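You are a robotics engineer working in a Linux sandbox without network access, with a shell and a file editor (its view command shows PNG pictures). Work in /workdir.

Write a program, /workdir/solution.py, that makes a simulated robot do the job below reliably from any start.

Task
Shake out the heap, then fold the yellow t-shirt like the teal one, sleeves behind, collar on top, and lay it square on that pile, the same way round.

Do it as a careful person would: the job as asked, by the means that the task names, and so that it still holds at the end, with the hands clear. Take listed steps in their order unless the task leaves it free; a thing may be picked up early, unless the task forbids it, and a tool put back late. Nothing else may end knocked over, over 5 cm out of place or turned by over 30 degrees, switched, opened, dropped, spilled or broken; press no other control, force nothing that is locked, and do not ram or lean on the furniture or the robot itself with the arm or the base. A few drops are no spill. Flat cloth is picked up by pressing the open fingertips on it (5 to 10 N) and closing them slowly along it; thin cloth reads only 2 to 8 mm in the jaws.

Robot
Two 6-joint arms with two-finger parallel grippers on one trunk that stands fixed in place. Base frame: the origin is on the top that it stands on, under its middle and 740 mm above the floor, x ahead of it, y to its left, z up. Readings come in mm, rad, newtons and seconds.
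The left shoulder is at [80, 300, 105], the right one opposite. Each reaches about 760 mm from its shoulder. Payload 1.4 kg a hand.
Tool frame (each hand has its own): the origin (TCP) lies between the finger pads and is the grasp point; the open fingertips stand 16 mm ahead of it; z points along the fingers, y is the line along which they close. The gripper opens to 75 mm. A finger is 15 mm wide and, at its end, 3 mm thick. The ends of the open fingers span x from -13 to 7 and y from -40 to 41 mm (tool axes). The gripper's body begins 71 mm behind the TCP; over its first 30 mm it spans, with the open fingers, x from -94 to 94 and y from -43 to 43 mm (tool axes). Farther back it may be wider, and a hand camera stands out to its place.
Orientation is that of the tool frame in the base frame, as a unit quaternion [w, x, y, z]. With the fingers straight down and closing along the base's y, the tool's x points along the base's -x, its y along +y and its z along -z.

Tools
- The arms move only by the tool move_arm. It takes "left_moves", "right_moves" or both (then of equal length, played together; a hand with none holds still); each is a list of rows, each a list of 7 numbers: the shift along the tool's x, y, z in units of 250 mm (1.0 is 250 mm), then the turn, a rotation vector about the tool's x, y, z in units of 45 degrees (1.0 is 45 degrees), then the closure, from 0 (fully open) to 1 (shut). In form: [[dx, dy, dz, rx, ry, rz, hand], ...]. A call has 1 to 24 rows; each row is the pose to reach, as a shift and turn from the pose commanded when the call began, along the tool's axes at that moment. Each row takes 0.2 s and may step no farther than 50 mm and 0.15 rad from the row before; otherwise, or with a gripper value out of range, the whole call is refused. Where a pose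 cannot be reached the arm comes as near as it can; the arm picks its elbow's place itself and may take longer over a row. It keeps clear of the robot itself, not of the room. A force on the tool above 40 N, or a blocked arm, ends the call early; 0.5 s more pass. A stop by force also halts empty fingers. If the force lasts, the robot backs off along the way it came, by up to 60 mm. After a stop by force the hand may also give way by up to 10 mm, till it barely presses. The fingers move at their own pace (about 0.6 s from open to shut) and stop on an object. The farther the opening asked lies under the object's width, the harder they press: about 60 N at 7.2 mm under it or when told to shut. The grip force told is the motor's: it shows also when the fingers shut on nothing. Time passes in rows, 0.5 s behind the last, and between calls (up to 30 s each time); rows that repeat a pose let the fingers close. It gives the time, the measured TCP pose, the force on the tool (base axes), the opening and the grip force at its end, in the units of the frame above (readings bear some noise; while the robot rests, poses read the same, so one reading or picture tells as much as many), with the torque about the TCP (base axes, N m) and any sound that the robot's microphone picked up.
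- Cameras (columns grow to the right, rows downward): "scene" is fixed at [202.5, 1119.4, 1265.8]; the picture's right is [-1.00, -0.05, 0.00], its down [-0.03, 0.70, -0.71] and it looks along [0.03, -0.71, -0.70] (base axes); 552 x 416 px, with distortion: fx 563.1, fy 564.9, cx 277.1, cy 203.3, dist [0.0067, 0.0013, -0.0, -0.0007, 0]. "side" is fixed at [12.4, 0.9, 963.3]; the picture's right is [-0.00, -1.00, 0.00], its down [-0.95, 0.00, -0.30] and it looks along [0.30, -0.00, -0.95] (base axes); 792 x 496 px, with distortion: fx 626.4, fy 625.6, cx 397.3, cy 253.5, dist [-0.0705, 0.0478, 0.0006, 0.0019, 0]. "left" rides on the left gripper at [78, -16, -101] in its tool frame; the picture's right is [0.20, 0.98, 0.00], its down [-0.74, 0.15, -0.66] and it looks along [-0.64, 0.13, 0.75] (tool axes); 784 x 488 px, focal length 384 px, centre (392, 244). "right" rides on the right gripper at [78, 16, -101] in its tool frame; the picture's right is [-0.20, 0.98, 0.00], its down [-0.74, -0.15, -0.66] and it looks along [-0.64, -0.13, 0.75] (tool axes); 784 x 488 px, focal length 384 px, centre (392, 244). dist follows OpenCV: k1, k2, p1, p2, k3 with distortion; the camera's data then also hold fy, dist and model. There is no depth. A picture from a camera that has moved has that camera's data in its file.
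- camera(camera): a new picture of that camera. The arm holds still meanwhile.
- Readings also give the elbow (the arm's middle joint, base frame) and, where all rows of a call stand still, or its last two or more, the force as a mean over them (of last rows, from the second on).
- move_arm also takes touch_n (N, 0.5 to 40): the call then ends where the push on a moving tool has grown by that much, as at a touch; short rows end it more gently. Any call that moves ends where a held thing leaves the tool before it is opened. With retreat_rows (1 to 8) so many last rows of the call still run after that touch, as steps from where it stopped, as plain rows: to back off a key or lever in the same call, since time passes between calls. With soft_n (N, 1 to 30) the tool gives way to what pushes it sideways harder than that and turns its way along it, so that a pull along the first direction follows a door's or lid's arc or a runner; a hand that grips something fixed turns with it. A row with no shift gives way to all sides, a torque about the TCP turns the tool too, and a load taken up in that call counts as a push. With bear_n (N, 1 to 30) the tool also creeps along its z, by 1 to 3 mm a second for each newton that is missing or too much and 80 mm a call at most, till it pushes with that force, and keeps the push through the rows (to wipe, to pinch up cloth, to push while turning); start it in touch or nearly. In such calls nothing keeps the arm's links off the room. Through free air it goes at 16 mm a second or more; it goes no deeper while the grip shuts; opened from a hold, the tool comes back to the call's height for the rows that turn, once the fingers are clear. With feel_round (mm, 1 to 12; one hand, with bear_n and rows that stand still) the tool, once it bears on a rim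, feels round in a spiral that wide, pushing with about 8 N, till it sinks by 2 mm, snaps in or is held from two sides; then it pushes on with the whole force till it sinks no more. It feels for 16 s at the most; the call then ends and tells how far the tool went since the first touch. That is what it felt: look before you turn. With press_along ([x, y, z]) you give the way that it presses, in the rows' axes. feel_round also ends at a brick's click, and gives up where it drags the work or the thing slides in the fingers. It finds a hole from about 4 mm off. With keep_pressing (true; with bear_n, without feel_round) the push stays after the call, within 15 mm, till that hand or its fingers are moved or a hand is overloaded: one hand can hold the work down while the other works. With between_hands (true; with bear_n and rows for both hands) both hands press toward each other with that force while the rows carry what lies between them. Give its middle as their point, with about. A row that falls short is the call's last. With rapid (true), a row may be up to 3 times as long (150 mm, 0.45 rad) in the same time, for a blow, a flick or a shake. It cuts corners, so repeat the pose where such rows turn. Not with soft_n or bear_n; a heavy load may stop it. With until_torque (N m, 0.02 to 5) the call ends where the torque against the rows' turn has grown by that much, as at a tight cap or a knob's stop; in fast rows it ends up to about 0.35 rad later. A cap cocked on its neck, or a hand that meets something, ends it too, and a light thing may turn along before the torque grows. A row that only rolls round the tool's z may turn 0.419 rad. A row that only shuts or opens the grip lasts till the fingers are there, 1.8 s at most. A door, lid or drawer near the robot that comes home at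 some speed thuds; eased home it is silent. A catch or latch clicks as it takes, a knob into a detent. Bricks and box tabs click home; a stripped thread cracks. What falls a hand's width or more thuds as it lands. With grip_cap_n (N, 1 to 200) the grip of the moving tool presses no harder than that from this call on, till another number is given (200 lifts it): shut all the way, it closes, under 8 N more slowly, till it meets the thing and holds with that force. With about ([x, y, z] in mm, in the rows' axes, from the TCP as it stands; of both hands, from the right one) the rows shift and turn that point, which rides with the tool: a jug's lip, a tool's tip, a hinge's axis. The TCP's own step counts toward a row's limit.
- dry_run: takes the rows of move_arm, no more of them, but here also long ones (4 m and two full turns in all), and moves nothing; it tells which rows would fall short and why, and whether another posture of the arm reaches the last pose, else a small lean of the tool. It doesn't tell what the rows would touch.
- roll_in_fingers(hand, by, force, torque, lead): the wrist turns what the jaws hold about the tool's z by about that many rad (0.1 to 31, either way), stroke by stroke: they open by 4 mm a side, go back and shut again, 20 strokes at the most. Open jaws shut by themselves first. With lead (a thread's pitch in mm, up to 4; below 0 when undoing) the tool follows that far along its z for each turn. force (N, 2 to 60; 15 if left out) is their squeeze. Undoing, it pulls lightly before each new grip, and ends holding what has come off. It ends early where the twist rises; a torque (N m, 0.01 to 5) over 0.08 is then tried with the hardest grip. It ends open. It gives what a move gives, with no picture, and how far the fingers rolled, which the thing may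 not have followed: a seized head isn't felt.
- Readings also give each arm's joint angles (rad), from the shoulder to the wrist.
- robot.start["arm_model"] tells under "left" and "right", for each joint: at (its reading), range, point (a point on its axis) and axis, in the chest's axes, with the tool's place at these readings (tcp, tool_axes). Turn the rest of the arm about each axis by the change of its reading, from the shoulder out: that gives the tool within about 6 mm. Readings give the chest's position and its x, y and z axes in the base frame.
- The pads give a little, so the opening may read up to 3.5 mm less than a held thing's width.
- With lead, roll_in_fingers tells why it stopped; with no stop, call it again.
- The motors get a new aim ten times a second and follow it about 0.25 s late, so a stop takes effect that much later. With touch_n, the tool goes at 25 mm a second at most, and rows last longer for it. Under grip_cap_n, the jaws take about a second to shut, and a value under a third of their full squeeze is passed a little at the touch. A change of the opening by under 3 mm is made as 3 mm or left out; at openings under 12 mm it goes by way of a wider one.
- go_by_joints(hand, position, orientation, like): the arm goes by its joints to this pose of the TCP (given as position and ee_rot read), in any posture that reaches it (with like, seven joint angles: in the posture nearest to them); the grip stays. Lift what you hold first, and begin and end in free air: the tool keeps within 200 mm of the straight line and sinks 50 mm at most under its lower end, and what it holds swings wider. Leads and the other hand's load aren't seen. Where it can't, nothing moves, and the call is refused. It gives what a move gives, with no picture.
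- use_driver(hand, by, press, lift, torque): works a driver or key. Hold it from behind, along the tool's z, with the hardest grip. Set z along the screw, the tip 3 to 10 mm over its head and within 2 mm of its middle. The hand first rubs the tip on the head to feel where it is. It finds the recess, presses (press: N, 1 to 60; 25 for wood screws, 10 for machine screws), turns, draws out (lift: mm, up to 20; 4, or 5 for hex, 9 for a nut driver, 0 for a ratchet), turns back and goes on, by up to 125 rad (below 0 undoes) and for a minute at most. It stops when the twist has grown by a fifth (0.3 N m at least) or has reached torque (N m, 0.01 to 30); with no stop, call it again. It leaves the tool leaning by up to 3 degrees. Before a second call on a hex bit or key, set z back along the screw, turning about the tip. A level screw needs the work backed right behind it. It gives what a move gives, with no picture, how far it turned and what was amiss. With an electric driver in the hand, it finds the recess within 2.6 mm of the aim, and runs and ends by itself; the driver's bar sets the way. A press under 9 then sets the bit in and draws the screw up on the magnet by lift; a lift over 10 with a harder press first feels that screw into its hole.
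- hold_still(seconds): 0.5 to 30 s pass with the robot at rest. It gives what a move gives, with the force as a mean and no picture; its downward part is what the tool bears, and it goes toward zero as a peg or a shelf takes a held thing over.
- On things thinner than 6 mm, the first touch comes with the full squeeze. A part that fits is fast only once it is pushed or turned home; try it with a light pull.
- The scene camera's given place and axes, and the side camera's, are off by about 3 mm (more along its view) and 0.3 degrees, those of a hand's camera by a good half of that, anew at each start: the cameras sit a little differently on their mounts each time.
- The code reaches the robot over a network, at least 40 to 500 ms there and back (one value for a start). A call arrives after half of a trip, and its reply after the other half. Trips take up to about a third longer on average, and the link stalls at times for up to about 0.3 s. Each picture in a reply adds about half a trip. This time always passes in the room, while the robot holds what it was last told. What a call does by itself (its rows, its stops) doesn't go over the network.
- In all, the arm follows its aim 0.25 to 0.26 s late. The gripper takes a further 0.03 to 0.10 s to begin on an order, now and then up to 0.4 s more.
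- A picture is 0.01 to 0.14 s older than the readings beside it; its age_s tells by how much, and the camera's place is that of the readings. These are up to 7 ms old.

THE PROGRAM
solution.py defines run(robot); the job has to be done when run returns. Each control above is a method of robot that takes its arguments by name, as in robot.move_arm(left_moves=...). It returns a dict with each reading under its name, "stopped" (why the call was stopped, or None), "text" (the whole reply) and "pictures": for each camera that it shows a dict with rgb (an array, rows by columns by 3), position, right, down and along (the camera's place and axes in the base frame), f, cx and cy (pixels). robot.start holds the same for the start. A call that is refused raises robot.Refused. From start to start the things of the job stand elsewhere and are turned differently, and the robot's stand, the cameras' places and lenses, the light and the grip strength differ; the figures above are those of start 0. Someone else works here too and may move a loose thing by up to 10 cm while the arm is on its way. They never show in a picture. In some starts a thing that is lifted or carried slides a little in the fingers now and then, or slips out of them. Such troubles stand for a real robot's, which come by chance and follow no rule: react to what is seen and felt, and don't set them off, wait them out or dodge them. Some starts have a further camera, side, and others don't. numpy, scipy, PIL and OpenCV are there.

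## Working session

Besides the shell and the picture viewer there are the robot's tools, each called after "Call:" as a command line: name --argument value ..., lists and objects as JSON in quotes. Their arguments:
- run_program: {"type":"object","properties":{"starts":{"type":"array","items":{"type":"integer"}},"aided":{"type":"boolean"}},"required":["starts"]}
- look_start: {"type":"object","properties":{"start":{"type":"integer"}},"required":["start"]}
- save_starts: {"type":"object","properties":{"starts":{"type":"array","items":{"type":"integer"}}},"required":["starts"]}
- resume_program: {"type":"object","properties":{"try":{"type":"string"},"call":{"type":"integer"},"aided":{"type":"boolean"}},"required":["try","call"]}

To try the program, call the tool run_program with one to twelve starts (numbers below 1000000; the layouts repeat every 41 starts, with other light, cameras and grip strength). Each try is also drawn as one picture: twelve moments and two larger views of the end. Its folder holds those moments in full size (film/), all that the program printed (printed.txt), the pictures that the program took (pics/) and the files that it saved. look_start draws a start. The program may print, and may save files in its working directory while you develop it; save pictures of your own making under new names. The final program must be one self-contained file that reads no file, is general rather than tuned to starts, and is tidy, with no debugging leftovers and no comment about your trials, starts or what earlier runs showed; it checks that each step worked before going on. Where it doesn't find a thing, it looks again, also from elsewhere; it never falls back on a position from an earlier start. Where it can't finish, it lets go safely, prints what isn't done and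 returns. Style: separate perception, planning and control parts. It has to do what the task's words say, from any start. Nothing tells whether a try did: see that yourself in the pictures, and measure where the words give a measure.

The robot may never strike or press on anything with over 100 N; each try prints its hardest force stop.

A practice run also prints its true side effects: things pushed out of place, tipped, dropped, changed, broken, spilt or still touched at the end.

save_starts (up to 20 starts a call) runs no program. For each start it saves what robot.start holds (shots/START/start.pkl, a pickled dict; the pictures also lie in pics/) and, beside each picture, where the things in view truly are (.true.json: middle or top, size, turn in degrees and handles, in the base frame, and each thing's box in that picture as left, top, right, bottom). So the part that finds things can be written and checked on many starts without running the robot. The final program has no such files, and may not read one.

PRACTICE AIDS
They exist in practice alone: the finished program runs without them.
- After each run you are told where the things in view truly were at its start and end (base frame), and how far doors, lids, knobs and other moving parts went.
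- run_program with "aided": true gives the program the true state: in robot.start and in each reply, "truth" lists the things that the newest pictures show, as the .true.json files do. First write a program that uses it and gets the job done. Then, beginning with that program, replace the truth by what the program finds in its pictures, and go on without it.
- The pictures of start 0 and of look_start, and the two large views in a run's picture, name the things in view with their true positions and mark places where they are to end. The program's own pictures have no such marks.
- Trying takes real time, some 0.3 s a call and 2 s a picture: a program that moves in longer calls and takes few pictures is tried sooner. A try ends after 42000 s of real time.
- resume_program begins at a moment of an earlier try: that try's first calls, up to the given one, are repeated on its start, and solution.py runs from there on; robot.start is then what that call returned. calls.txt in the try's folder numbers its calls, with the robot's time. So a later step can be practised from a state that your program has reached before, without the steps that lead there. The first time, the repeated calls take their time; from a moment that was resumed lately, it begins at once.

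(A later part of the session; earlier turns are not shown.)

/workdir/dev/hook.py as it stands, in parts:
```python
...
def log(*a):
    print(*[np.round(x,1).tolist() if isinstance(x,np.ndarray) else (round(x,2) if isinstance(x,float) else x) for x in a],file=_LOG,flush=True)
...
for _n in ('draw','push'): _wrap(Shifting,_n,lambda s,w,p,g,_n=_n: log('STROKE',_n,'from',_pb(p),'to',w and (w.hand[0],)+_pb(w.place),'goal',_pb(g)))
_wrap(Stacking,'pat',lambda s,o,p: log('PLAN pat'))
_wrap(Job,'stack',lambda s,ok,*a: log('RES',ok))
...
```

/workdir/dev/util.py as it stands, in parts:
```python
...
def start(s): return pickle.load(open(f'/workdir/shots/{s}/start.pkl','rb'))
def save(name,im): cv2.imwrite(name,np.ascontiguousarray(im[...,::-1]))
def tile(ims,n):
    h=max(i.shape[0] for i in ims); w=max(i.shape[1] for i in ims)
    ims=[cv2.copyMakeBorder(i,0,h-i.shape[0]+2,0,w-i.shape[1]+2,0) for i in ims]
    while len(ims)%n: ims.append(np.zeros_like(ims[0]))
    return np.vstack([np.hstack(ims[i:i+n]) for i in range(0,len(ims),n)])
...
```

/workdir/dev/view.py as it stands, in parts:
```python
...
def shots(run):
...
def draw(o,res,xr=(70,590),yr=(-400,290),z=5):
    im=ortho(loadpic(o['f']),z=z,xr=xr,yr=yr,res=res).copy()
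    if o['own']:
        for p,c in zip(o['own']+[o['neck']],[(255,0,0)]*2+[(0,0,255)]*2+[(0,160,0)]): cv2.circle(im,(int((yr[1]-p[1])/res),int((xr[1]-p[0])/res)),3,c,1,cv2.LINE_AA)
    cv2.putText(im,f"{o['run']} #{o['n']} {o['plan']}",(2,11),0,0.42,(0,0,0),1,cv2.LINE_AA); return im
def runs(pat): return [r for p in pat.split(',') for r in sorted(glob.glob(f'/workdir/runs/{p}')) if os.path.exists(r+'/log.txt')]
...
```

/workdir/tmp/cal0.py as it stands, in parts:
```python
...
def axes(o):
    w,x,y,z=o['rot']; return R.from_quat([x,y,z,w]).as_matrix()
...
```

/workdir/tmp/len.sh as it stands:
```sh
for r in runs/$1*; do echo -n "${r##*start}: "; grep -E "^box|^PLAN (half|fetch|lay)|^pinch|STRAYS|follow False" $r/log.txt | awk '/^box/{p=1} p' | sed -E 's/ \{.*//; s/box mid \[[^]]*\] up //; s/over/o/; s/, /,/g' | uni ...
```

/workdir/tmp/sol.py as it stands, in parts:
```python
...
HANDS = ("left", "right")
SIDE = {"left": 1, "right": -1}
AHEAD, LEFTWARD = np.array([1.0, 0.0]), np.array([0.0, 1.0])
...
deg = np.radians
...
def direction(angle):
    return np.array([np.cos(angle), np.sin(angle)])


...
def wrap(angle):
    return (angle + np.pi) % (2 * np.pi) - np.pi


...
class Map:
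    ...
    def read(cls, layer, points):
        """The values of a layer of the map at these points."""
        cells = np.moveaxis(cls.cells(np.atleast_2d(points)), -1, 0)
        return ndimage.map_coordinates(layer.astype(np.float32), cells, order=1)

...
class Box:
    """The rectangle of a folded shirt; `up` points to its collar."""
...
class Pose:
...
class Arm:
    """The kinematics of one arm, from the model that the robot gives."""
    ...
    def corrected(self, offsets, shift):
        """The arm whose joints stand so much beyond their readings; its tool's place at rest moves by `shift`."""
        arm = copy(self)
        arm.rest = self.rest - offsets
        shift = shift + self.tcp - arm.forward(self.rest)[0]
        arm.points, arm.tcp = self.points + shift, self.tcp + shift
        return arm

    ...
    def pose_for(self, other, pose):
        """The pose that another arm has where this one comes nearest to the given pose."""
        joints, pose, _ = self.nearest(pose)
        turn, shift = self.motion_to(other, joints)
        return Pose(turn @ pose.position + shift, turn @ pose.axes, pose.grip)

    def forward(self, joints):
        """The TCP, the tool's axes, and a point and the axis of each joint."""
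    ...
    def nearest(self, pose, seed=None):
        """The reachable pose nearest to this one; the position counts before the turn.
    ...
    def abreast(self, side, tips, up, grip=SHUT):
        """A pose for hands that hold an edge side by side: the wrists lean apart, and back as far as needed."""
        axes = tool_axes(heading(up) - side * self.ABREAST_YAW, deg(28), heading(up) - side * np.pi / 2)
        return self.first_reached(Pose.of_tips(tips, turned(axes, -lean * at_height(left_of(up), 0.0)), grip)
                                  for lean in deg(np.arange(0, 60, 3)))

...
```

```bash
cd /workdir && cat tmp/end2.py; python3 dev/view.py "064_start148" 7 "" 2.6 2>&1 | tail -2; sed -n 1,200p dev/view.py | tail -32
```

```text
import sys; sys.path.insert(0,'/workdir/dev')
from view import *
ims=[]
for r in sorted(runs(sys.argv[1]),key=lambda r:int(r.split('start')[-1])%3):
    S=shots(r)
    for n in ('lay','pat'):
        k=[i for i,o in enumerate(S) if o['plan'].startswith(n) and o['kind']=='LOOK']
        if k: ims.append(draw(S[k[0]],1.25,xr=(250,560),yr=(10,310),z=60))
save('/workdir/tmp/a.png',tile(ims,8))
  File "<string>", line 1, in <module>
TypeError: slice expected at least 1 argument, got 0
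"""python3 dev/view.py RUNGLOB COLS [slice] [res] [kind]: the parked looks of tries, labelled with the plan before each"""
import sys,re,os; sys.path.insert(0,'/workdir/dev')
from util import *
def shots(run):
    fs=[f for f in sorted(glob.glob(f'{run}/pics/*_side.png')) if not os.path.basename(f).startswith('000')]
    L=open(f'{run}/log.txt').read().split('\n'); out=[]; plan='start'
    for i,l in enumerate(L):
        if l.startswith('PLAN'): plan=l.split()[1]
        if l.startswith(('pinch False','follow False','MOVED')) or (l.startswith('PLAN') and l.split()[2]=='False'): plan+='!'+l[0]
        m=re.match(r'#(\d+) .*cam side open=(\S+) top=(\S+) own=(.*) neck=(.*)',l)
        if m: out.append(dict(n=int(m[1]),own=eval(m[4]),neck=eval(m[5]),plan=plan,kind=L[i+1].split(' ')[0] if L[i+1][:4] in('LOOK','PILE') else 'hover'))
    for f,o in zip(fs[len(fs)-len(out):],out): o['f']=f; o['run']=run.split('start')[-1]
    return out
def draw(o,res,xr=(70,590),yr=(-400,290),z=5):
    im=ortho(loadpic(o['f']),z=z,xr=xr,yr=yr,res=res).copy()
    if o['own']:
        for p,c in zip(o['own']+[o['neck']],[(255,0,0)]*2+[(0,0,255)]*2+[(0,160,0)]): cv2.circle(im,(int((yr[1]-p[1])/res),int((xr[1]-p[0])/res)),3,c,1,cv2.LINE_AA)
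    cv2.putText(im,f"{o['run']} #{o['n']} {o['plan']}",(2,11),0,0.42,(0,0,0),1,cv2.LINE_AA); return im
def runs(pat): return [r for p in pat.split(',') for r in sorted(glob.glob(f'/workdir/runs/{p}')) if os.path.exists(r+'/log.txt')]
if __name__=='__main__':
    n=int(sys.argv[2]); sl=eval('slice('+sys.argv[3]+')'); res=float(sys.argv[4]); ims=[]
    for run in runs(sys.argv[1]):
        S=[o for o in shots(run) if o['kind']=='LOOK']
        if len(sys.argv)>5:
            k=[i for i,o in enumerate(S) if o['plan'].startswith(('side','corner','sleeve'))]
            row=[draw(o,res,yr=(-250,250)) for o in (S[k[0]-1:] if k else [])[sl]]
        else: row=[draw(o,res) for o in S[sl]]
        ims+=row
        if len(sys.argv)<=6:
            while row and len(ims)%n: ims.append(np.zeros_like(row[0]))
    save('/workdir/tmp/a.png',tile(ims,n))
```

```bash
cd /workdir && python3 dev/view.py "064_start148" 8 "0,40" 3.0
```

```text
Traceback (most recent call last):
  File "/workdir/dev/view.py", line 23, in <module>
    S=[o for o in shots(run) if o['kind']=='LOOK']
                  ~~~~~^^^^^
  File "/workdir/dev/view.py", line 9, in shots
    if l.startswith(('pinch False','follow False','MOVED')) or (l.startswith('PLAN') and l.split()[2]=='False'): plan+='!'+l[0]
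                                                                                         ~~~~~~~~~^^^
IndexError: list index out of range
```

View /workdir/tmp/a.png

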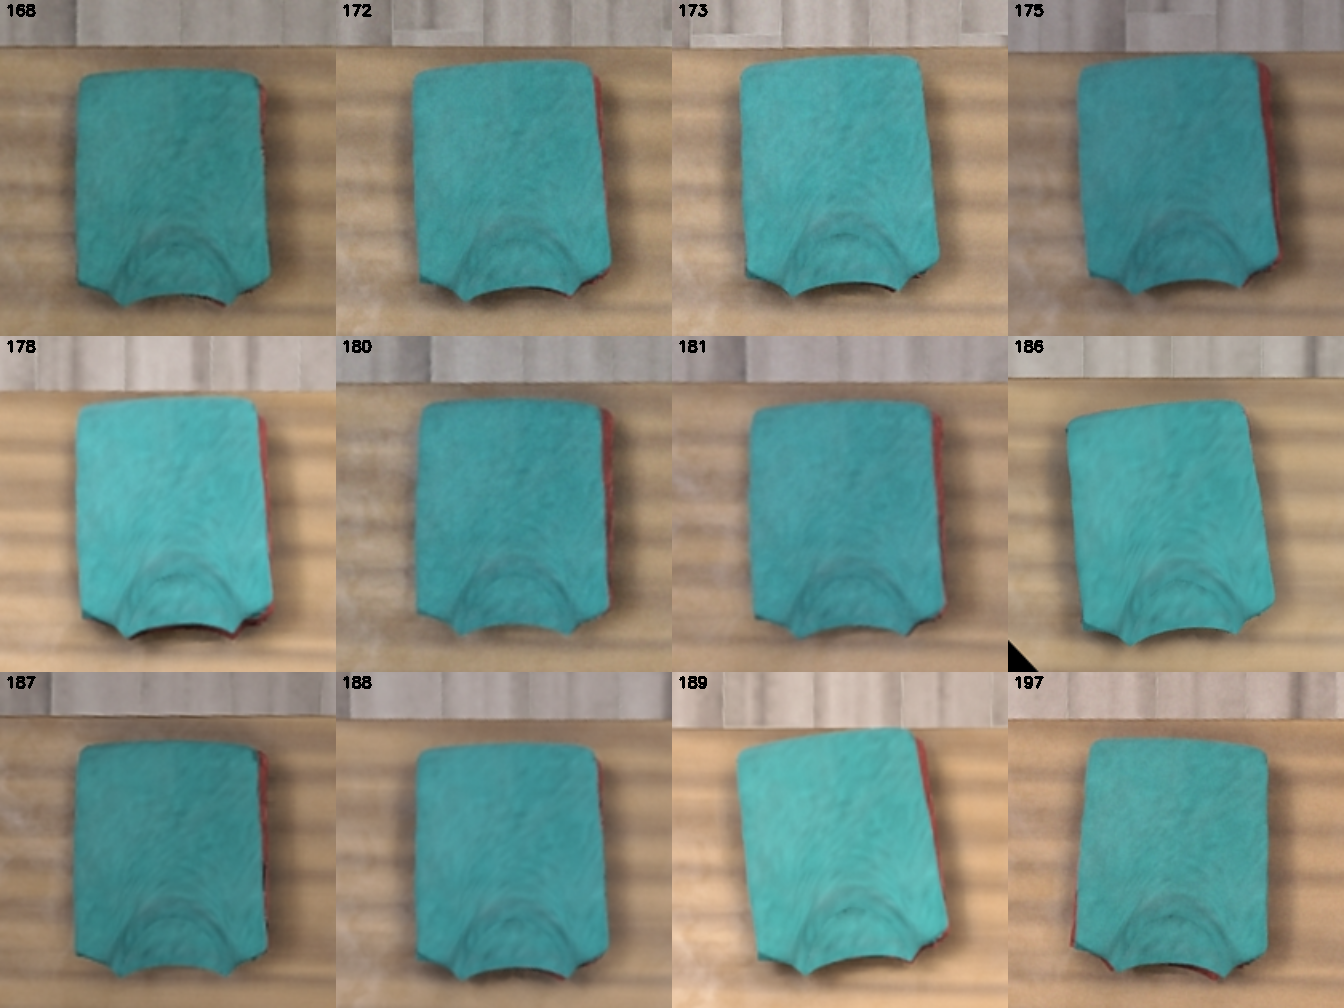

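```bash
cd /workdir && sed -i "s/l.split()\[2\]=='False'/l.split()[2:3]==['False']/" dev/view.py && python3 dev/view.py "064_start148" 7 "0,40" 3.2
```

```text
(no output)
```

View /workdir/tmp/a.png

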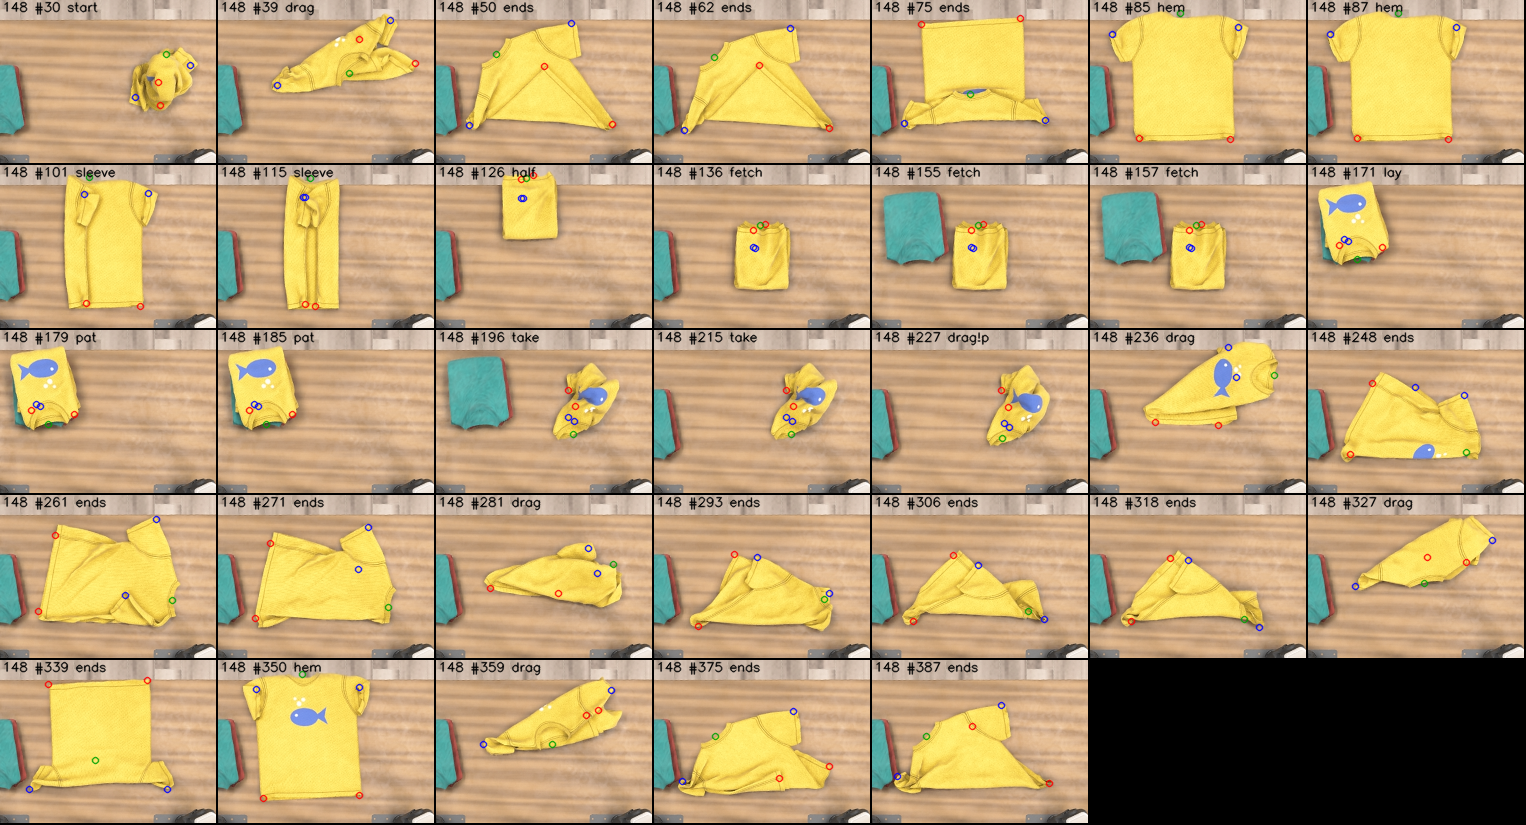

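```bash
cd /workdir && cat > tmp/end3.py <<'E'
import sys; sys.path.insert(0,'/workdir/dev')
from view import *
ims=[]
for r in runs(sys.argv[1]):
    S=shots(r); L=open(r+'/log.txt').read()
    k=[i for i,o in enumerate(S) if o['plan'].startswith('pat') and o['kind']=='LOOK']
    m=re.search(r'STRAYS \S+ pile \((\S+), (\S+), (\S+)\)',L)
    if not k or not m: continue
    o=dict(S[k[0]],own=None); res=0.85; xr,yr=(240,550),(10,320)
    im=draw(o,res,xr=xr,yr=yr,z=54); x,y,a=map(float,m.groups()); a=np.radians(a); R=np.array([[np.cos(a),np.sin(a)],[-np.sin(a),np.cos(a)]])
    P=np.array([[1,1],[1,-1],[-1,-1],[-1,1]])*[114.5,94.5]@R+[x,y]
    cv2.polylines(im,[np.int32(np.c_[(yr[1]-P[:,1])/res,(xr[1]-P[:,0])/res])],True,(255,0,255),1,cv2.LINE_AA); ims.append(im)
save('/workdir/tmp/a.png',tile(ims,4))
E
python3 tmp/end3.py "064*"; cat tmp/laychk.py; grep -A22 "PLAN lay" runs/064_start148/log.txt | head -14 | cut -c1-170
```

```text
import sys,pickle; sys.path[:0]=['/workdir/tmp','/workdir/dev']
from sol import *
import view
st=pickle.load(open('/workdir/shots/0/start.pkl','rb')); chest=np.array(st['chest position'])
arms={h:Arm(st['arm_model'][h],chest) for h in HANDS}
o=[o for o in view.shots('/workdir/runs/058_start123') if o['plan']=='fetch' and o['kind']=='LOOK'][0]
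p=view.loadpic(o['f']); p={q:(np.array(v) if isinstance(v,list) else v) for q,v in p.items()}
c=Cloth([p],is_yellow,20.); b=c.box(AHEAD)
for x,y,a in ((380,160,0),(400,160,0),(385,175,8),(385,150,-8)):
    pile=Box(np.array([x,y],float),-direction(deg(a)),229,189); S=Stacking(arms); pl=S.lay(c,b,pile)
    print(x,y,a)
    for w in (pl.path+pl.retreat+S.pat(pile)[:4]):
        r=[]
        for h in HANDS:
            j,_,sh=arms[h].nearest(w.poses[h]); e=arms[h].forward(j)[2][2]
            r.append(f"{np.round(w.poses[h].position).astype(int).tolist()} e{e[0]:.0f} l{np.degrees(np.arccos(min(1,-w.poses[h].axes[2,2]))):.0f} s{sh[0]:.0f}/{np.degrees(sh[1]):.0f}")
        if x==380 or 's0/0' not in r[0] or 's0/0' not in r[1] or arms['left'].forward(arms['left'].nearest(w.poses['left'])[0])[2][2][0]<-55: print('  ',*r)
PLAN lay True {'left': ([208.0, 25.0], -104, 28), 'right': ([204.0, -123.0], 100, 28)}
#160 t=None cam side open=0.25 top=42.0 own=[[399, -68, 5], [381, -29, 7], [326, -29, 9], [324, -36, 15]] neck=[397, -51, 3]
#161 t=342.2 real 22 move_arm n=8 | l [209, 16, 20] gap 48.4/0 F [-2, 3, 10] | r [217, -132, 13] gap 45.2/0 F [-1, -1, 6] 
feel True {'l': 1.7, 'r': -1.5}
#162 t=344.5 real 47 move_arm n=8 | l [226, 20, 29] gap 7.0/41 F [-1, -2, -1] | r [230, -136, 25] gap 6.1/42 F [0, 1, -2] 
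pinch True [7.0, 6.1]
#163 t=350.0 real 87 move_arm n=24 | l [236, 219, 224] gap 7.0/40 F [0, -2, 0] | r [265, 54, 219] gap 6.1/42 F [1, 2, 1] 
#164 t=353.6 real 90 move_arm n=15 | l [440, 236, 84] gap 7.0/41 F [-4, -2, -1] | r [453, 78, 78] gap 6.1/42 F [-7, -3, -1] 
follow True [7.0, 6.1]
#165 t=356.4 real 62 move_arm n=10 | l [499, 243, 148] gap 28.4/0 F [3, 0, 0] | r [517, 76, 121] gap 28.4/0 F [2, 3, 0] 
#166 t=359.9 real 3 move_arm n=14 | l [499, 243, 148] gap 28.4/0 F [0, 0, 0] | r [421, -443, 189] gap 28.4/0 F [0, 0, 0] 
#167 t=364.1 real 3 move_arm n=18 | l [213, -106, 197] gap 28.4/0 F [2, -2, 2] | r [207, -526, 223] gap 28.4/0 F [0, 0, 2] 
#168 t=None cam side open=0.28 top=76.0 own=[[325, 51, 41], [331, 189, 61], [351, 174, 66], [345, 160, 59]] neck=[287, 133, 43]
#169 t=368.6 real 3 move_arm n=18 | l [287, 501, 224] gap 28.4/0 F [2, 0, 3] | r [206, -526, 223] gap 28.4/0 F [0, -1, 0] 
```

View /workdir/tmp/a.png

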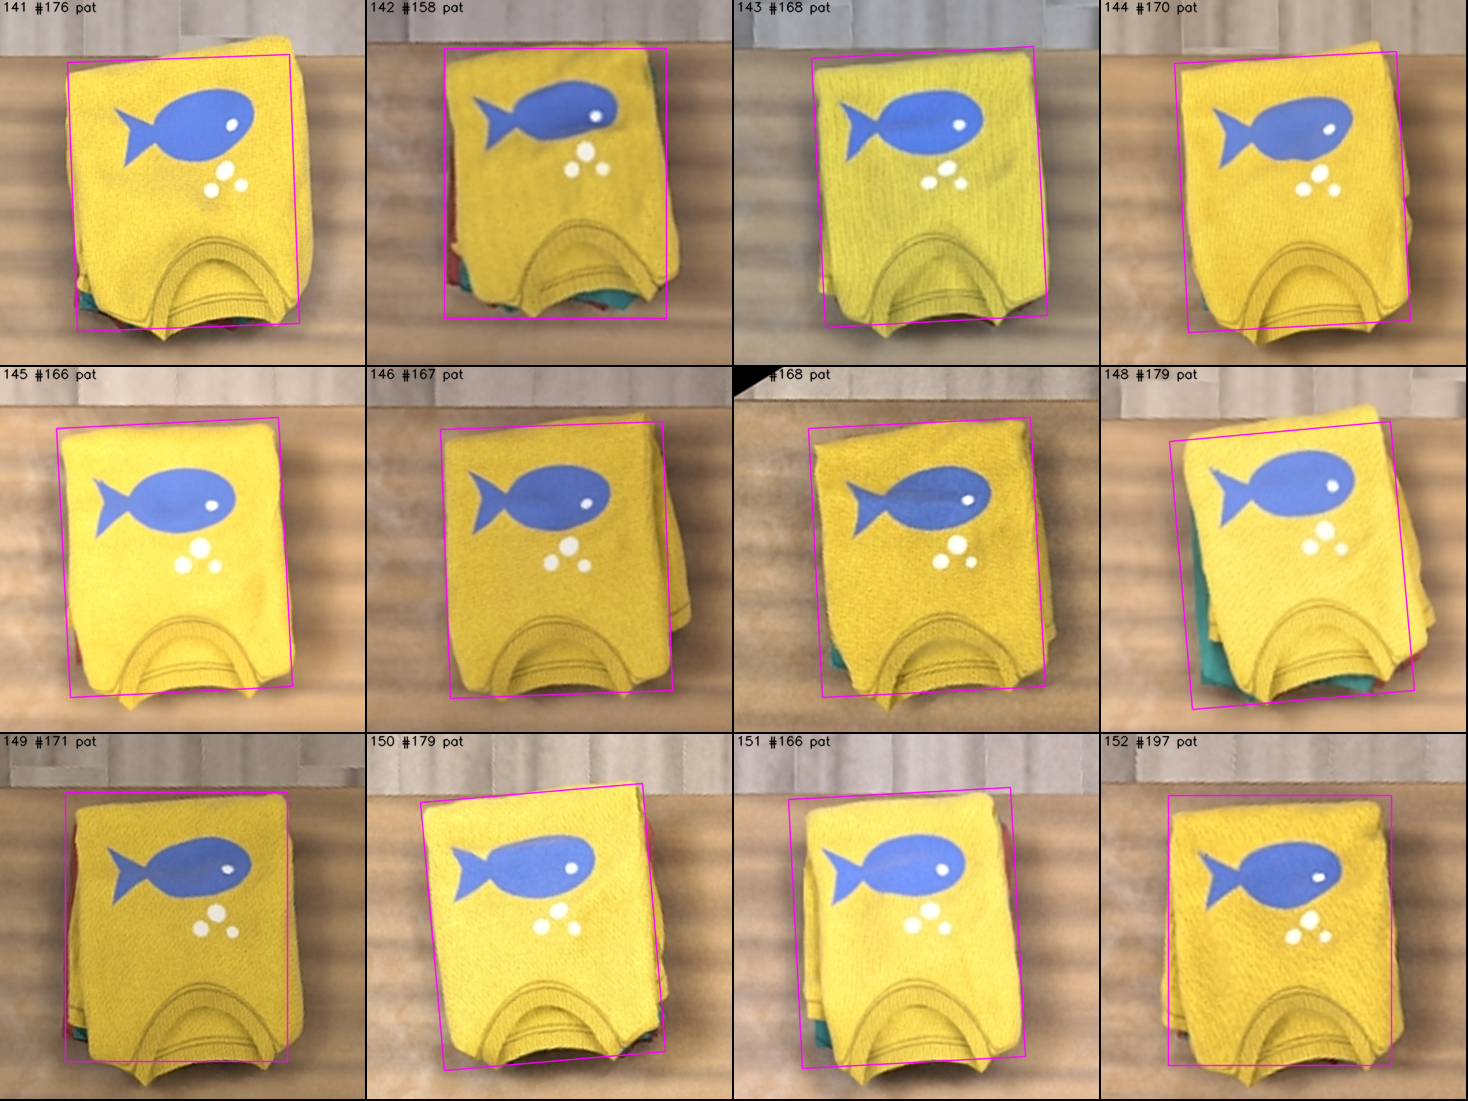

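```bash
cd /workdir && ls runs/064_start148; grep -n "^16[2-6]" runs/064_start148/calls.txt | cut -c1-300; grep CAL runs/064_start148/log.txt; ls runs/064_start148/pics | sed -n 60,75p | tr '\n' ' '
```

```text
calls.txt
film
film.png
log.txt
pics
printed.txt
solution.py
162:162 344.5 s move_arm
163:163 350.0 s move_arm
164:164 353.6 s move_arm
165:165 356.4 s move_arm
166:166 359.9 s move_arm
CAL 0.88 [0.03, 0.11, 0.81, -1.19, 2.41, -1.43, 0.5, 2.45, 0.81] at [0.009, 0.436, 1.276, 1.438, 1.564, 0.01]
CAL 0.91 [-0.2, 0.29, -0.13, -5.09, -0.25, -2.81, -1.53, -0.35, -3.55] at [0.009, 0.459, 1.253, 1.451, 1.566, 0.011]
130_side.png 135_side.json 135_side.png 144_side.json 144_side.png 147_side.json 147_side.png 156_side.json 156_side.png 160_side.json 160_side.png 167_side.json 167_side.png 171_side.json 171_side.png 174_side.json 
```

```bash
cd /workdir && cat src/*.py > tmp/sol.py && cat > tmp/laytrue.py <<'E'
import sys,pickle,re; sys.path[:0]=['/workdir/tmp','/workdir/dev']
from sol import *
import view
st=pickle.load(open('/workdir/shots/0/start.pkl','rb')); chest=np.array(st['chest position'])
for r in view.runs(sys.argv[1]):
    T=open(r+'/log.txt').read(); L=T.split('\n')
    cal=[(eval(m[1]),eval(m[2])) for m in re.finditer(r'CAL \S+ (\[.*?\]) at (\[.*?\])',T)][:2]
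    models={h:Arm(st['arm_model'][h],chest) for h in HANDS}
    arms={h:models[h].corrected(np.radians(c[0][:6]),np.array(c[0][6:])) for h,c in zip(HANDS,cal)}
    m=re.search(r'STRAYS \S+ pile \((\S+), (\S+), (\S+)\)',T); x,y,a=map(float,m.groups()); pile=Box(np.array([x,y]),-direction(deg(a)),229,189)
    i=[k for k,l in enumerate(L) if l.startswith('PLAN lay')][0]
    R=[re.findall(r'\| [lr] (\[.*?\])',l) for l in L[i:i+9] if 'move_arm' in l]
    out=[]
    for row in R[1:4]:
        P=[]
        for h,p in zip(HANDS,row):
            p=np.array(eval(p),float); ax=arms[h].abreast(SIDE[h],p,-pile.up).axes
            q=arms[h].pose_for(models[h],Pose(p,ax)); t=p+(p-q.position); P.append(t+16*ax[:,2])
        d=P[1]-P[0]; mid=(P[0]+P[1])/2
        out.append(f"R-L along {d[:2]@-pile.up:4.0f} z {d[2]:4.0f} lat {(mid[:2]-pile.middle)@-pile.across:4.0f} z {mid[2]:.0f}")
    b=re.findall(r'box mid \S+ \S+ up (\S+)',T[T.index('PLAN pat'):])[0]
    print(r[-3:],f'rot {wrap(deg(float(b)-180-a))*57.3:3.0f} |',' | '.join(out), re.findall(r'feel True (.*)','\n'.join(L[i:i+6]))[0])
E
python3 tmp/laytrue.py "064*"
```

```text
141 rot   4 | R-L along   -3 z    0 lat -204 z 16 | R-L along   -0 z   -2 lat    0 z 224 | R-L along    0 z   -1 lat   -0 z 67 {'l': 0.5, 'r': -1.3}
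142 rot   8 | R-L along   16 z   -1 lat -208 z 16 | R-L along   -1 z   -5 lat    3 z 208 | R-L along    1 z    2 lat    5 z 69 {'l': 1.1, 'r': -1.0}
143 rot   2 | R-L along   -5 z   -2 lat -196 z 17 | R-L along   -3 z   -8 lat    4 z 208 | R-L along    0 z   -0 lat    1 z 69 {'l': 2.6, 'r': -1.2}
144 rot   3 | R-L along   -4 z   -1 lat -200 z 16 | R-L along   -3 z   -7 lat    3 z 215 | R-L along   -0 z    2 lat    1 z 69 {'l': 1.2, 'r': -1.7}
145 rot   1 | R-L along    1 z    2 lat -215 z 15 | R-L along   -3 z   -5 lat    2 z 229 | R-L along    2 z    3 lat    1 z 69 {'l': 0.9, 'r': -0.9}
146 rot   5 | R-L along    4 z   -3 lat -204 z 18 | R-L along   -0 z  -11 lat    1 z 216 | R-L along    1 z    1 lat    1 z 73 {'l': 4.2, 'r': -0.6}
147 rot   4 | R-L along   -9 z   -2 lat -197 z 15 | R-L along   -3 z    0 lat   -0 z 221 | R-L along   -1 z    5 lat    1 z 70 {'l': 0.9, 'r': -2.0}
148 rot   7 | R-L along  -17 z   -1 lat -196 z 16 | R-L along   -1 z   -2 lat    0 z 211 | R-L along   -3 z    1 lat    2 z 70 {'l': 1.7, 'r': -1.5}
149 rot   3 | R-L along    6 z    1 lat -220 z 16 | R-L along   -2 z   -2 lat   -0 z 231 | R-L along    0 z   -2 lat   -1 z 69 {'l': 1.6, 'r': -1.9}
150 rot   3 | R-L along  -14 z   -4 lat -207 z 16 | R-L along   -3 z   -0 lat    1 z 226 | R-L along    1 z    2 lat   -1 z 70 {'l': 2.8, 'r': -2.0}
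151 rot   2 | R-L along   -4 z   -2 lat -210 z 17 | R-L along    0 z   -1 lat    2 z 220 | R-L along   -1 z    1 lat   -0 z 69 {'l': 2.8, 'r': -1.3}
152 rot   2 | R-L along    7 z    0 lat -222 z 17 | R-L along    2 z   -7 lat    1 z 224 | R-L along    4 z   -1 lat    1 z 72 {'l': 3.2, 'r': -0.8}
```

```bash
cd /workdir && python3 - <<'E'
import sys,pickle; sys.path[:0]=['/workdir/tmp','/workdir/dev']
from sol import *
st=pickle.load(open('/workdir/shots/0/start.pkl','rb')); chest=np.array(st['chest position'])
arms={h:Arm(st['arm_model'][h],chest) for h in HANDS}
for z in (220,250,280,310):
  for x,y in ((280,-50),(243,-50),(243,50),(229,160),(243,160),(260,160)):
    r=[]
    for h in HANDS:
        p=arms[h].abreast(SIDE[h],(x,y+SIDE[h]*74,z),AHEAD); j,_,sh=arms[h].nearest(p); e=arms[h].forward(j)[2][2]
        r.append(f"e{e[0]:.0f},{e[1]:.0f},{e[2]:.0f} l{np.degrees(np.arccos(min(1,-p.axes[2,2]))):.0f} s{sh[0]:.0f}/{np.degrees(sh[1]):.0f}")
    print(z,x,y,*r)
E
```

```text
220 280 -50 e97,260,367 l28 s0/0 e57,-301,368 l28 s0/0
220 243 -50 e76,279,369 l28 s0/0 e33,-320,363 l28 s0/0
220 243 50 e33,320,363 l28 s0/0 e76,-279,369 l28 s0/0
220 229 160 e-82,328,311 l34 s0/0 e111,-192,350 l28 s0/0
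220 243 160 e-63,320,326 l33 s0/0 e118,-186,346 l28 s0/0
220 260 160 e-50,315,334 l33 s0/0 e129,-178,340 l28 s0/0
250 280 -50 e100,255,366 l28 s0/0 e46,-309,366 l29 s0/1
250 243 -50 e86,266,368 l28 s0/0 e27,-327,361 l29 s0/1
250 243 50 e27,327,361 l29 s0/1 e86,-266,368 l28 s0/0
250 229 160 e-87,335,306 l38 s0/0 e113,-180,345 l28 s0/1
250 243 160 e-71,325,320 l36 s0/1 e116,-177,343 l29 s0/0
250 260 160 e-58,319,329 l36 s0/0 e124,-174,340 l29 s0/1
280 280 -50 e90,261,367 l30 s0/0 e38,-317,365 l31 s0/0
280 243 -50 e79,271,368 l29 s0/0 e22,-338,359 l31 s0/0
280 243 50 e23,338,359 l31 s0/0 e78,-271,369 l29 s0/0
280 229 160 e-89,345,302 l42 s0/0 e99,-182,347 l31 s0/1
280 243 160 e-75,331,316 l40 s0/0 e102,-178,346 l33 s0/0
280 260 160 e-64,323,325 l40 s0/0 e110,-174,343 l33 s0/0
310 280 -50 e83,265,368 l34 s0/0 e35,-321,364 l34 s0/1
310 243 -50 e73,275,369 l33 s0/1 e22,-348,356 l36 s0/0
310 243 50 e22,349,356 l36 s0/0 e73,-275,369 l33 s0/1
310 229 160 e-82,350,307 l44 s0/1 e87,-181,348 l38 s0/1
310 243 160 e-76,337,315 l44 s0/0 e89,-183,349 l40 s0/0
310 260 160 e-68,328,322 l44 s0/0 e96,-179,347 l40 s0/0
```

```bash
cd /workdir && python3 dev/view.py "064_start141,064_start151,064_start142" 6 "1,6" 1.9 f; for s in 141 151; do grep -E "^(fit (BODY|RIGHT)|profile|PLAN (corner|sleeve)|pinch|follow|feel)" runs/064_start$s/log.txt | awk '/PLAN corner/{p=1} p{print} {l=$0}' | head -19 | cut -c1-150 | tr '\n' ';' | sed 's/True //g; s/\.0//g'; echo; done
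```

```text
PLAN corner {'right': ([164, 142], 3, 6)};feel {'r': -0.7};pinch [2.3];follow [2.3];PLAN sleeve {'left': ([482, 181], -32, 8)};feel {'l': -1.1};pinch [4.7];follow [2.3, 4.5];fit RIGHT 0.91 [124.8, -1.2] 2;PLAN corner {'left': ([157, -155], 2, 8)};feel {'l': 4.9};pinch [2.6];follow [2.5];PLAN sleeve {'right': ([507, -162], 36, 13)};feel {'r': -7.7};pinch [1.2];follow [2.5, 0.9];feel {'l': 0.1, 'r': -1.1};pinch [3.7, 5.8];
PLAN corner {'right': ([167, 151], -1, 6)};feel {'r': 1.5};pinch [2.3];follow [2.3];PLAN sleeve {'left': ([500, 186], -36, 8)};feel {'l': -1.3};pinch [3];follow [2.3, 2.9];fit RIGHT 0.85 [137.3, 7.7] -1;PLAN corner {'left': ([161, -152], -1, 7)};feel {'l': 4.9};pinch [2.2];follow [2.2];PLAN sleeve {'right': ([488, -197], 34, 8)};feel {'r': -3.2};pinch [3.1];follow [2.2, 3.1];feel {'l': 2.1, 'r': -1};pinch [3.8, 4.7];
```

View /workdir/tmp/a.png

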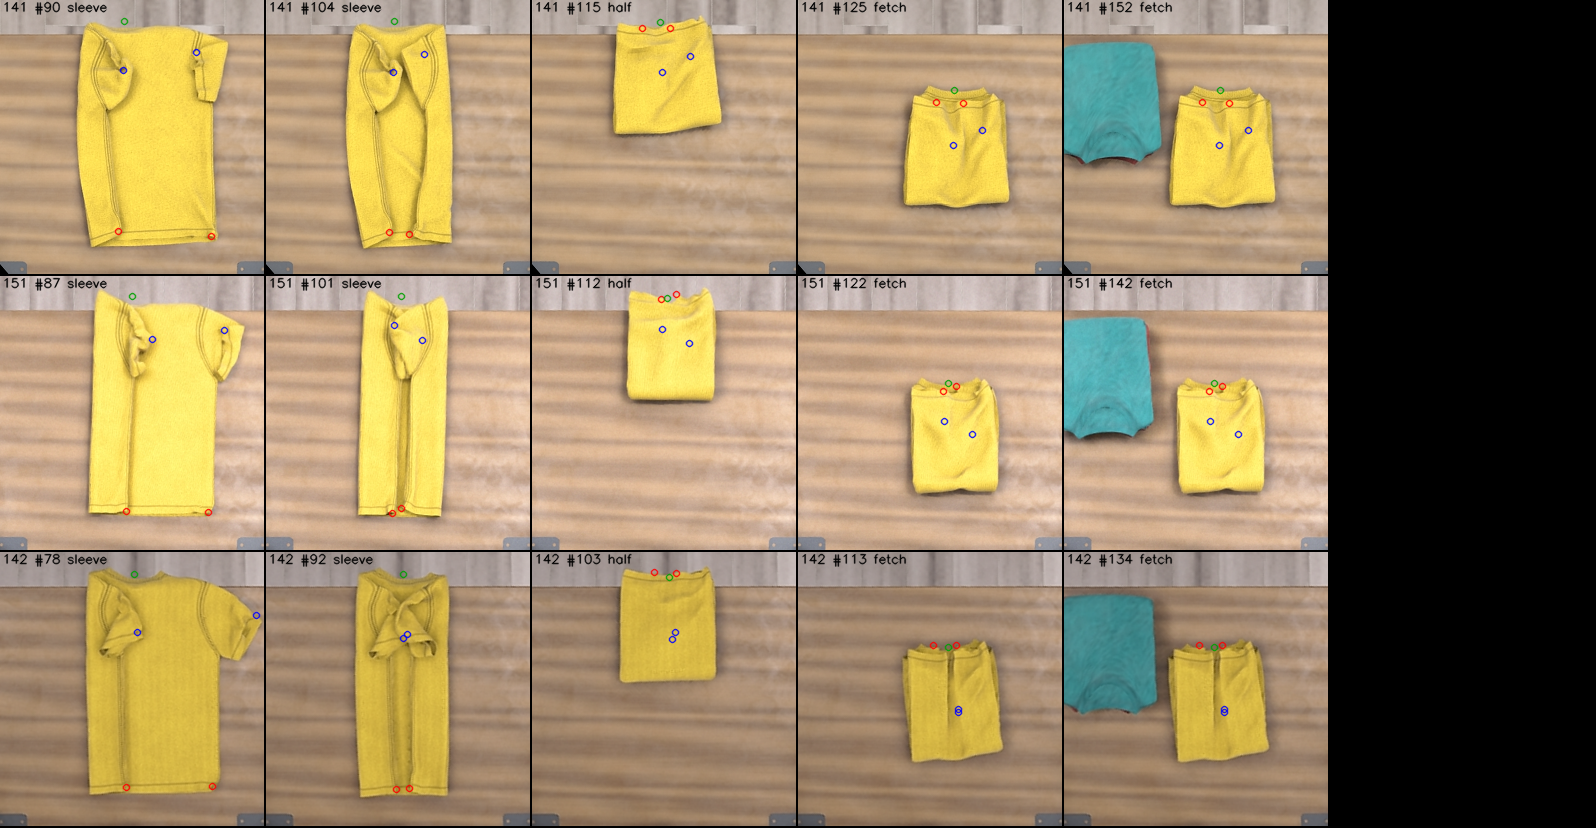

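```bash
cd /workdir && python3 dev/view.py "064_start152,064_start141,064_start150,064_start144" 8 "1,8" 3.4; grep -E "^(fit|PLAN)" runs/064_start148/log.txt | cut -c1-110 | sed 's/True //; s/\.0//g' | awk '/^fit/{printf "%s %s; ", $2,$3} /^PLAN/{print}' | sed -n '1,5p;14,32p'; echo; grep -E "^(fit|PLAN)" runs/064_start152/log.txt | cut -c1-110 | sed 's/True //; s/\.0//g' | awk '/^fit/{printf "%s %s; ", $2,$3} /^PLAN/{print}' | head -7
```

```text
BODY 0.2; HEM 0.38; TOP 0.29; PLAN drag {'right': ([388, -324], 0, 0)}
BODY 0.33; HEM 0.56; TOP 0.45; PLAN ends {'left': ([316, 105], 23, 0), 'right': ([385, -326], 11, 0)}
BODY 0.42; HEM 0.67; TOP 0.7; PLAN ends {'left': ([205, 180], -3, 0), 'right': ([193, -262], -34, 0)}
BODY 0.45; HEM 0.64; TOP 0.78; PLAN ends {'left': ([181, 186], -114, 0), 'right': ([487, -152], 44, 10)}
BODY 0.72; HEM 1; TOP 0.38; PLAN hem {'left': ([504, 120], -42, 10), 'right': ([521, -177], 48, 20)}
PLAN take off {'left': ([398, 146], -24, 0)}
FOLDED 1; FOLDED 1; BODY 0.21; HEM 0.37; TOP 0.33; PLAN drag {'right': ([416, -279], 44, 0)}
BODY 0.26; HEM 0.39; TOP 0.3; PLAN drag {'right': ([436, -137], -43, 0)}
BODY 0.38; HEM 0.63; TOP 0.42; PLAN ends {'left': ([323, 100], 27, 0), 'right': ([487, -294], 10, 10)}
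BODY 0.55; HEM 0.7; TOP 0.38; PLAN ends {'left': ([442, 54], -74, 0), 'right': ([207, -245], -25, 0)}
BODY 0.78; HEM 0.98; TOP 0.6; PLAN ends {'left': ([209, 154], 23, 0), 'right': ([210, -254], -29, 0)}
BODY 0.64; HEM 0.79; TOP 0.55; PLAN drag {'left': ([457, 102], -60, 0)}
BODY 0.34; HEM 0.64; TOP 0.38; PLAN ends {'left': ([317, 122], 4, 0), 'right': ([283, -288], -8, 0)}
BODY 0.39; HEM 0.66; TOP 0.36; PLAN ends {'left': ([189, 161], -154, 0), 'right': ([278, -259], 34, 0)}
BODY 0.4; HEM 0.63; TOP 0.34; PLAN ends {'left': ([202, 179], 2, 0), 'right': ([205, -249], -30, 0)}
BODY 0.47; HEM 0.72; TOP 0.4; PLAN drag {'right': ([186, -253], -45, 0)}
BODY 0.31; HEM 0.55; TOP 0.65; PLAN ends {'left': ([304, 125], 23, 0), 'right': ([459, -288], 7, 0)}
BODY 0.72; HEM 1; TOP 0.39; PLAN hem {'left': ([501, 120], -42, 10), 'right': ([514, -176], 48, 10)}
BODY 0.82; HEM 0.97; TOP 0.45; PLAN drag {'right': ([489, -178], -6, 10)}
BODY 0.31; HEM 0.59; TOP 0.41; PLAN ends {'left': ([322, 125], -7, 0), 'right': ([418, -289], 30, 0)}
BODY 0.4; HEM 0.63; TOP 0.67; PLAN ends {'left': ([186, 200], 14, 0), 'right': ([244, -260], 24, 0)}
BODY 0.42; HEM 0.64; TOP 0.61; PLAN ends {'left': ([196, 206], 16, 0), 'right': ([434, -117], 72, 0)}

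BODY 0.2; HEM 0.37; TOP 0.28; PLAN drag {'right': ([381, -219], -5, 0)}
BODY 0.35; HEM 0.53; TOP 0.48; PLAN ends {'left': ([316, 131], 18, 0), 'right': ([384, -297], 0, 0)}
BODY 0.42; HEM 0.66; TOP 0.67; PLAN ends {'left': ([201, 189], -8, 0), 'right': ([193, -256], -38, 0)}
BODY 0.41; HEM 0.65; TOP 0.69; PLAN ends {'left': ([203, 173], -9, 0), 'right': ([196, -261], -47, 0)}
BODY 0.41; HEM 0.63; TOP 0.76; PLAN drag {'left': ([184, 188], 46, 0)}
BODY 0.37; HEM 0.7; TOP 0.44; PLAN ends {'left': ([320, 110], 9, 0), 'right': ([427, -295], 36, 0)}
BODY 0.72; HEM 1; TOP 0.39; PLAN hem {'left': ([505, 90], -48, 10), 'right': ([490, -205], 42, 0)}
```

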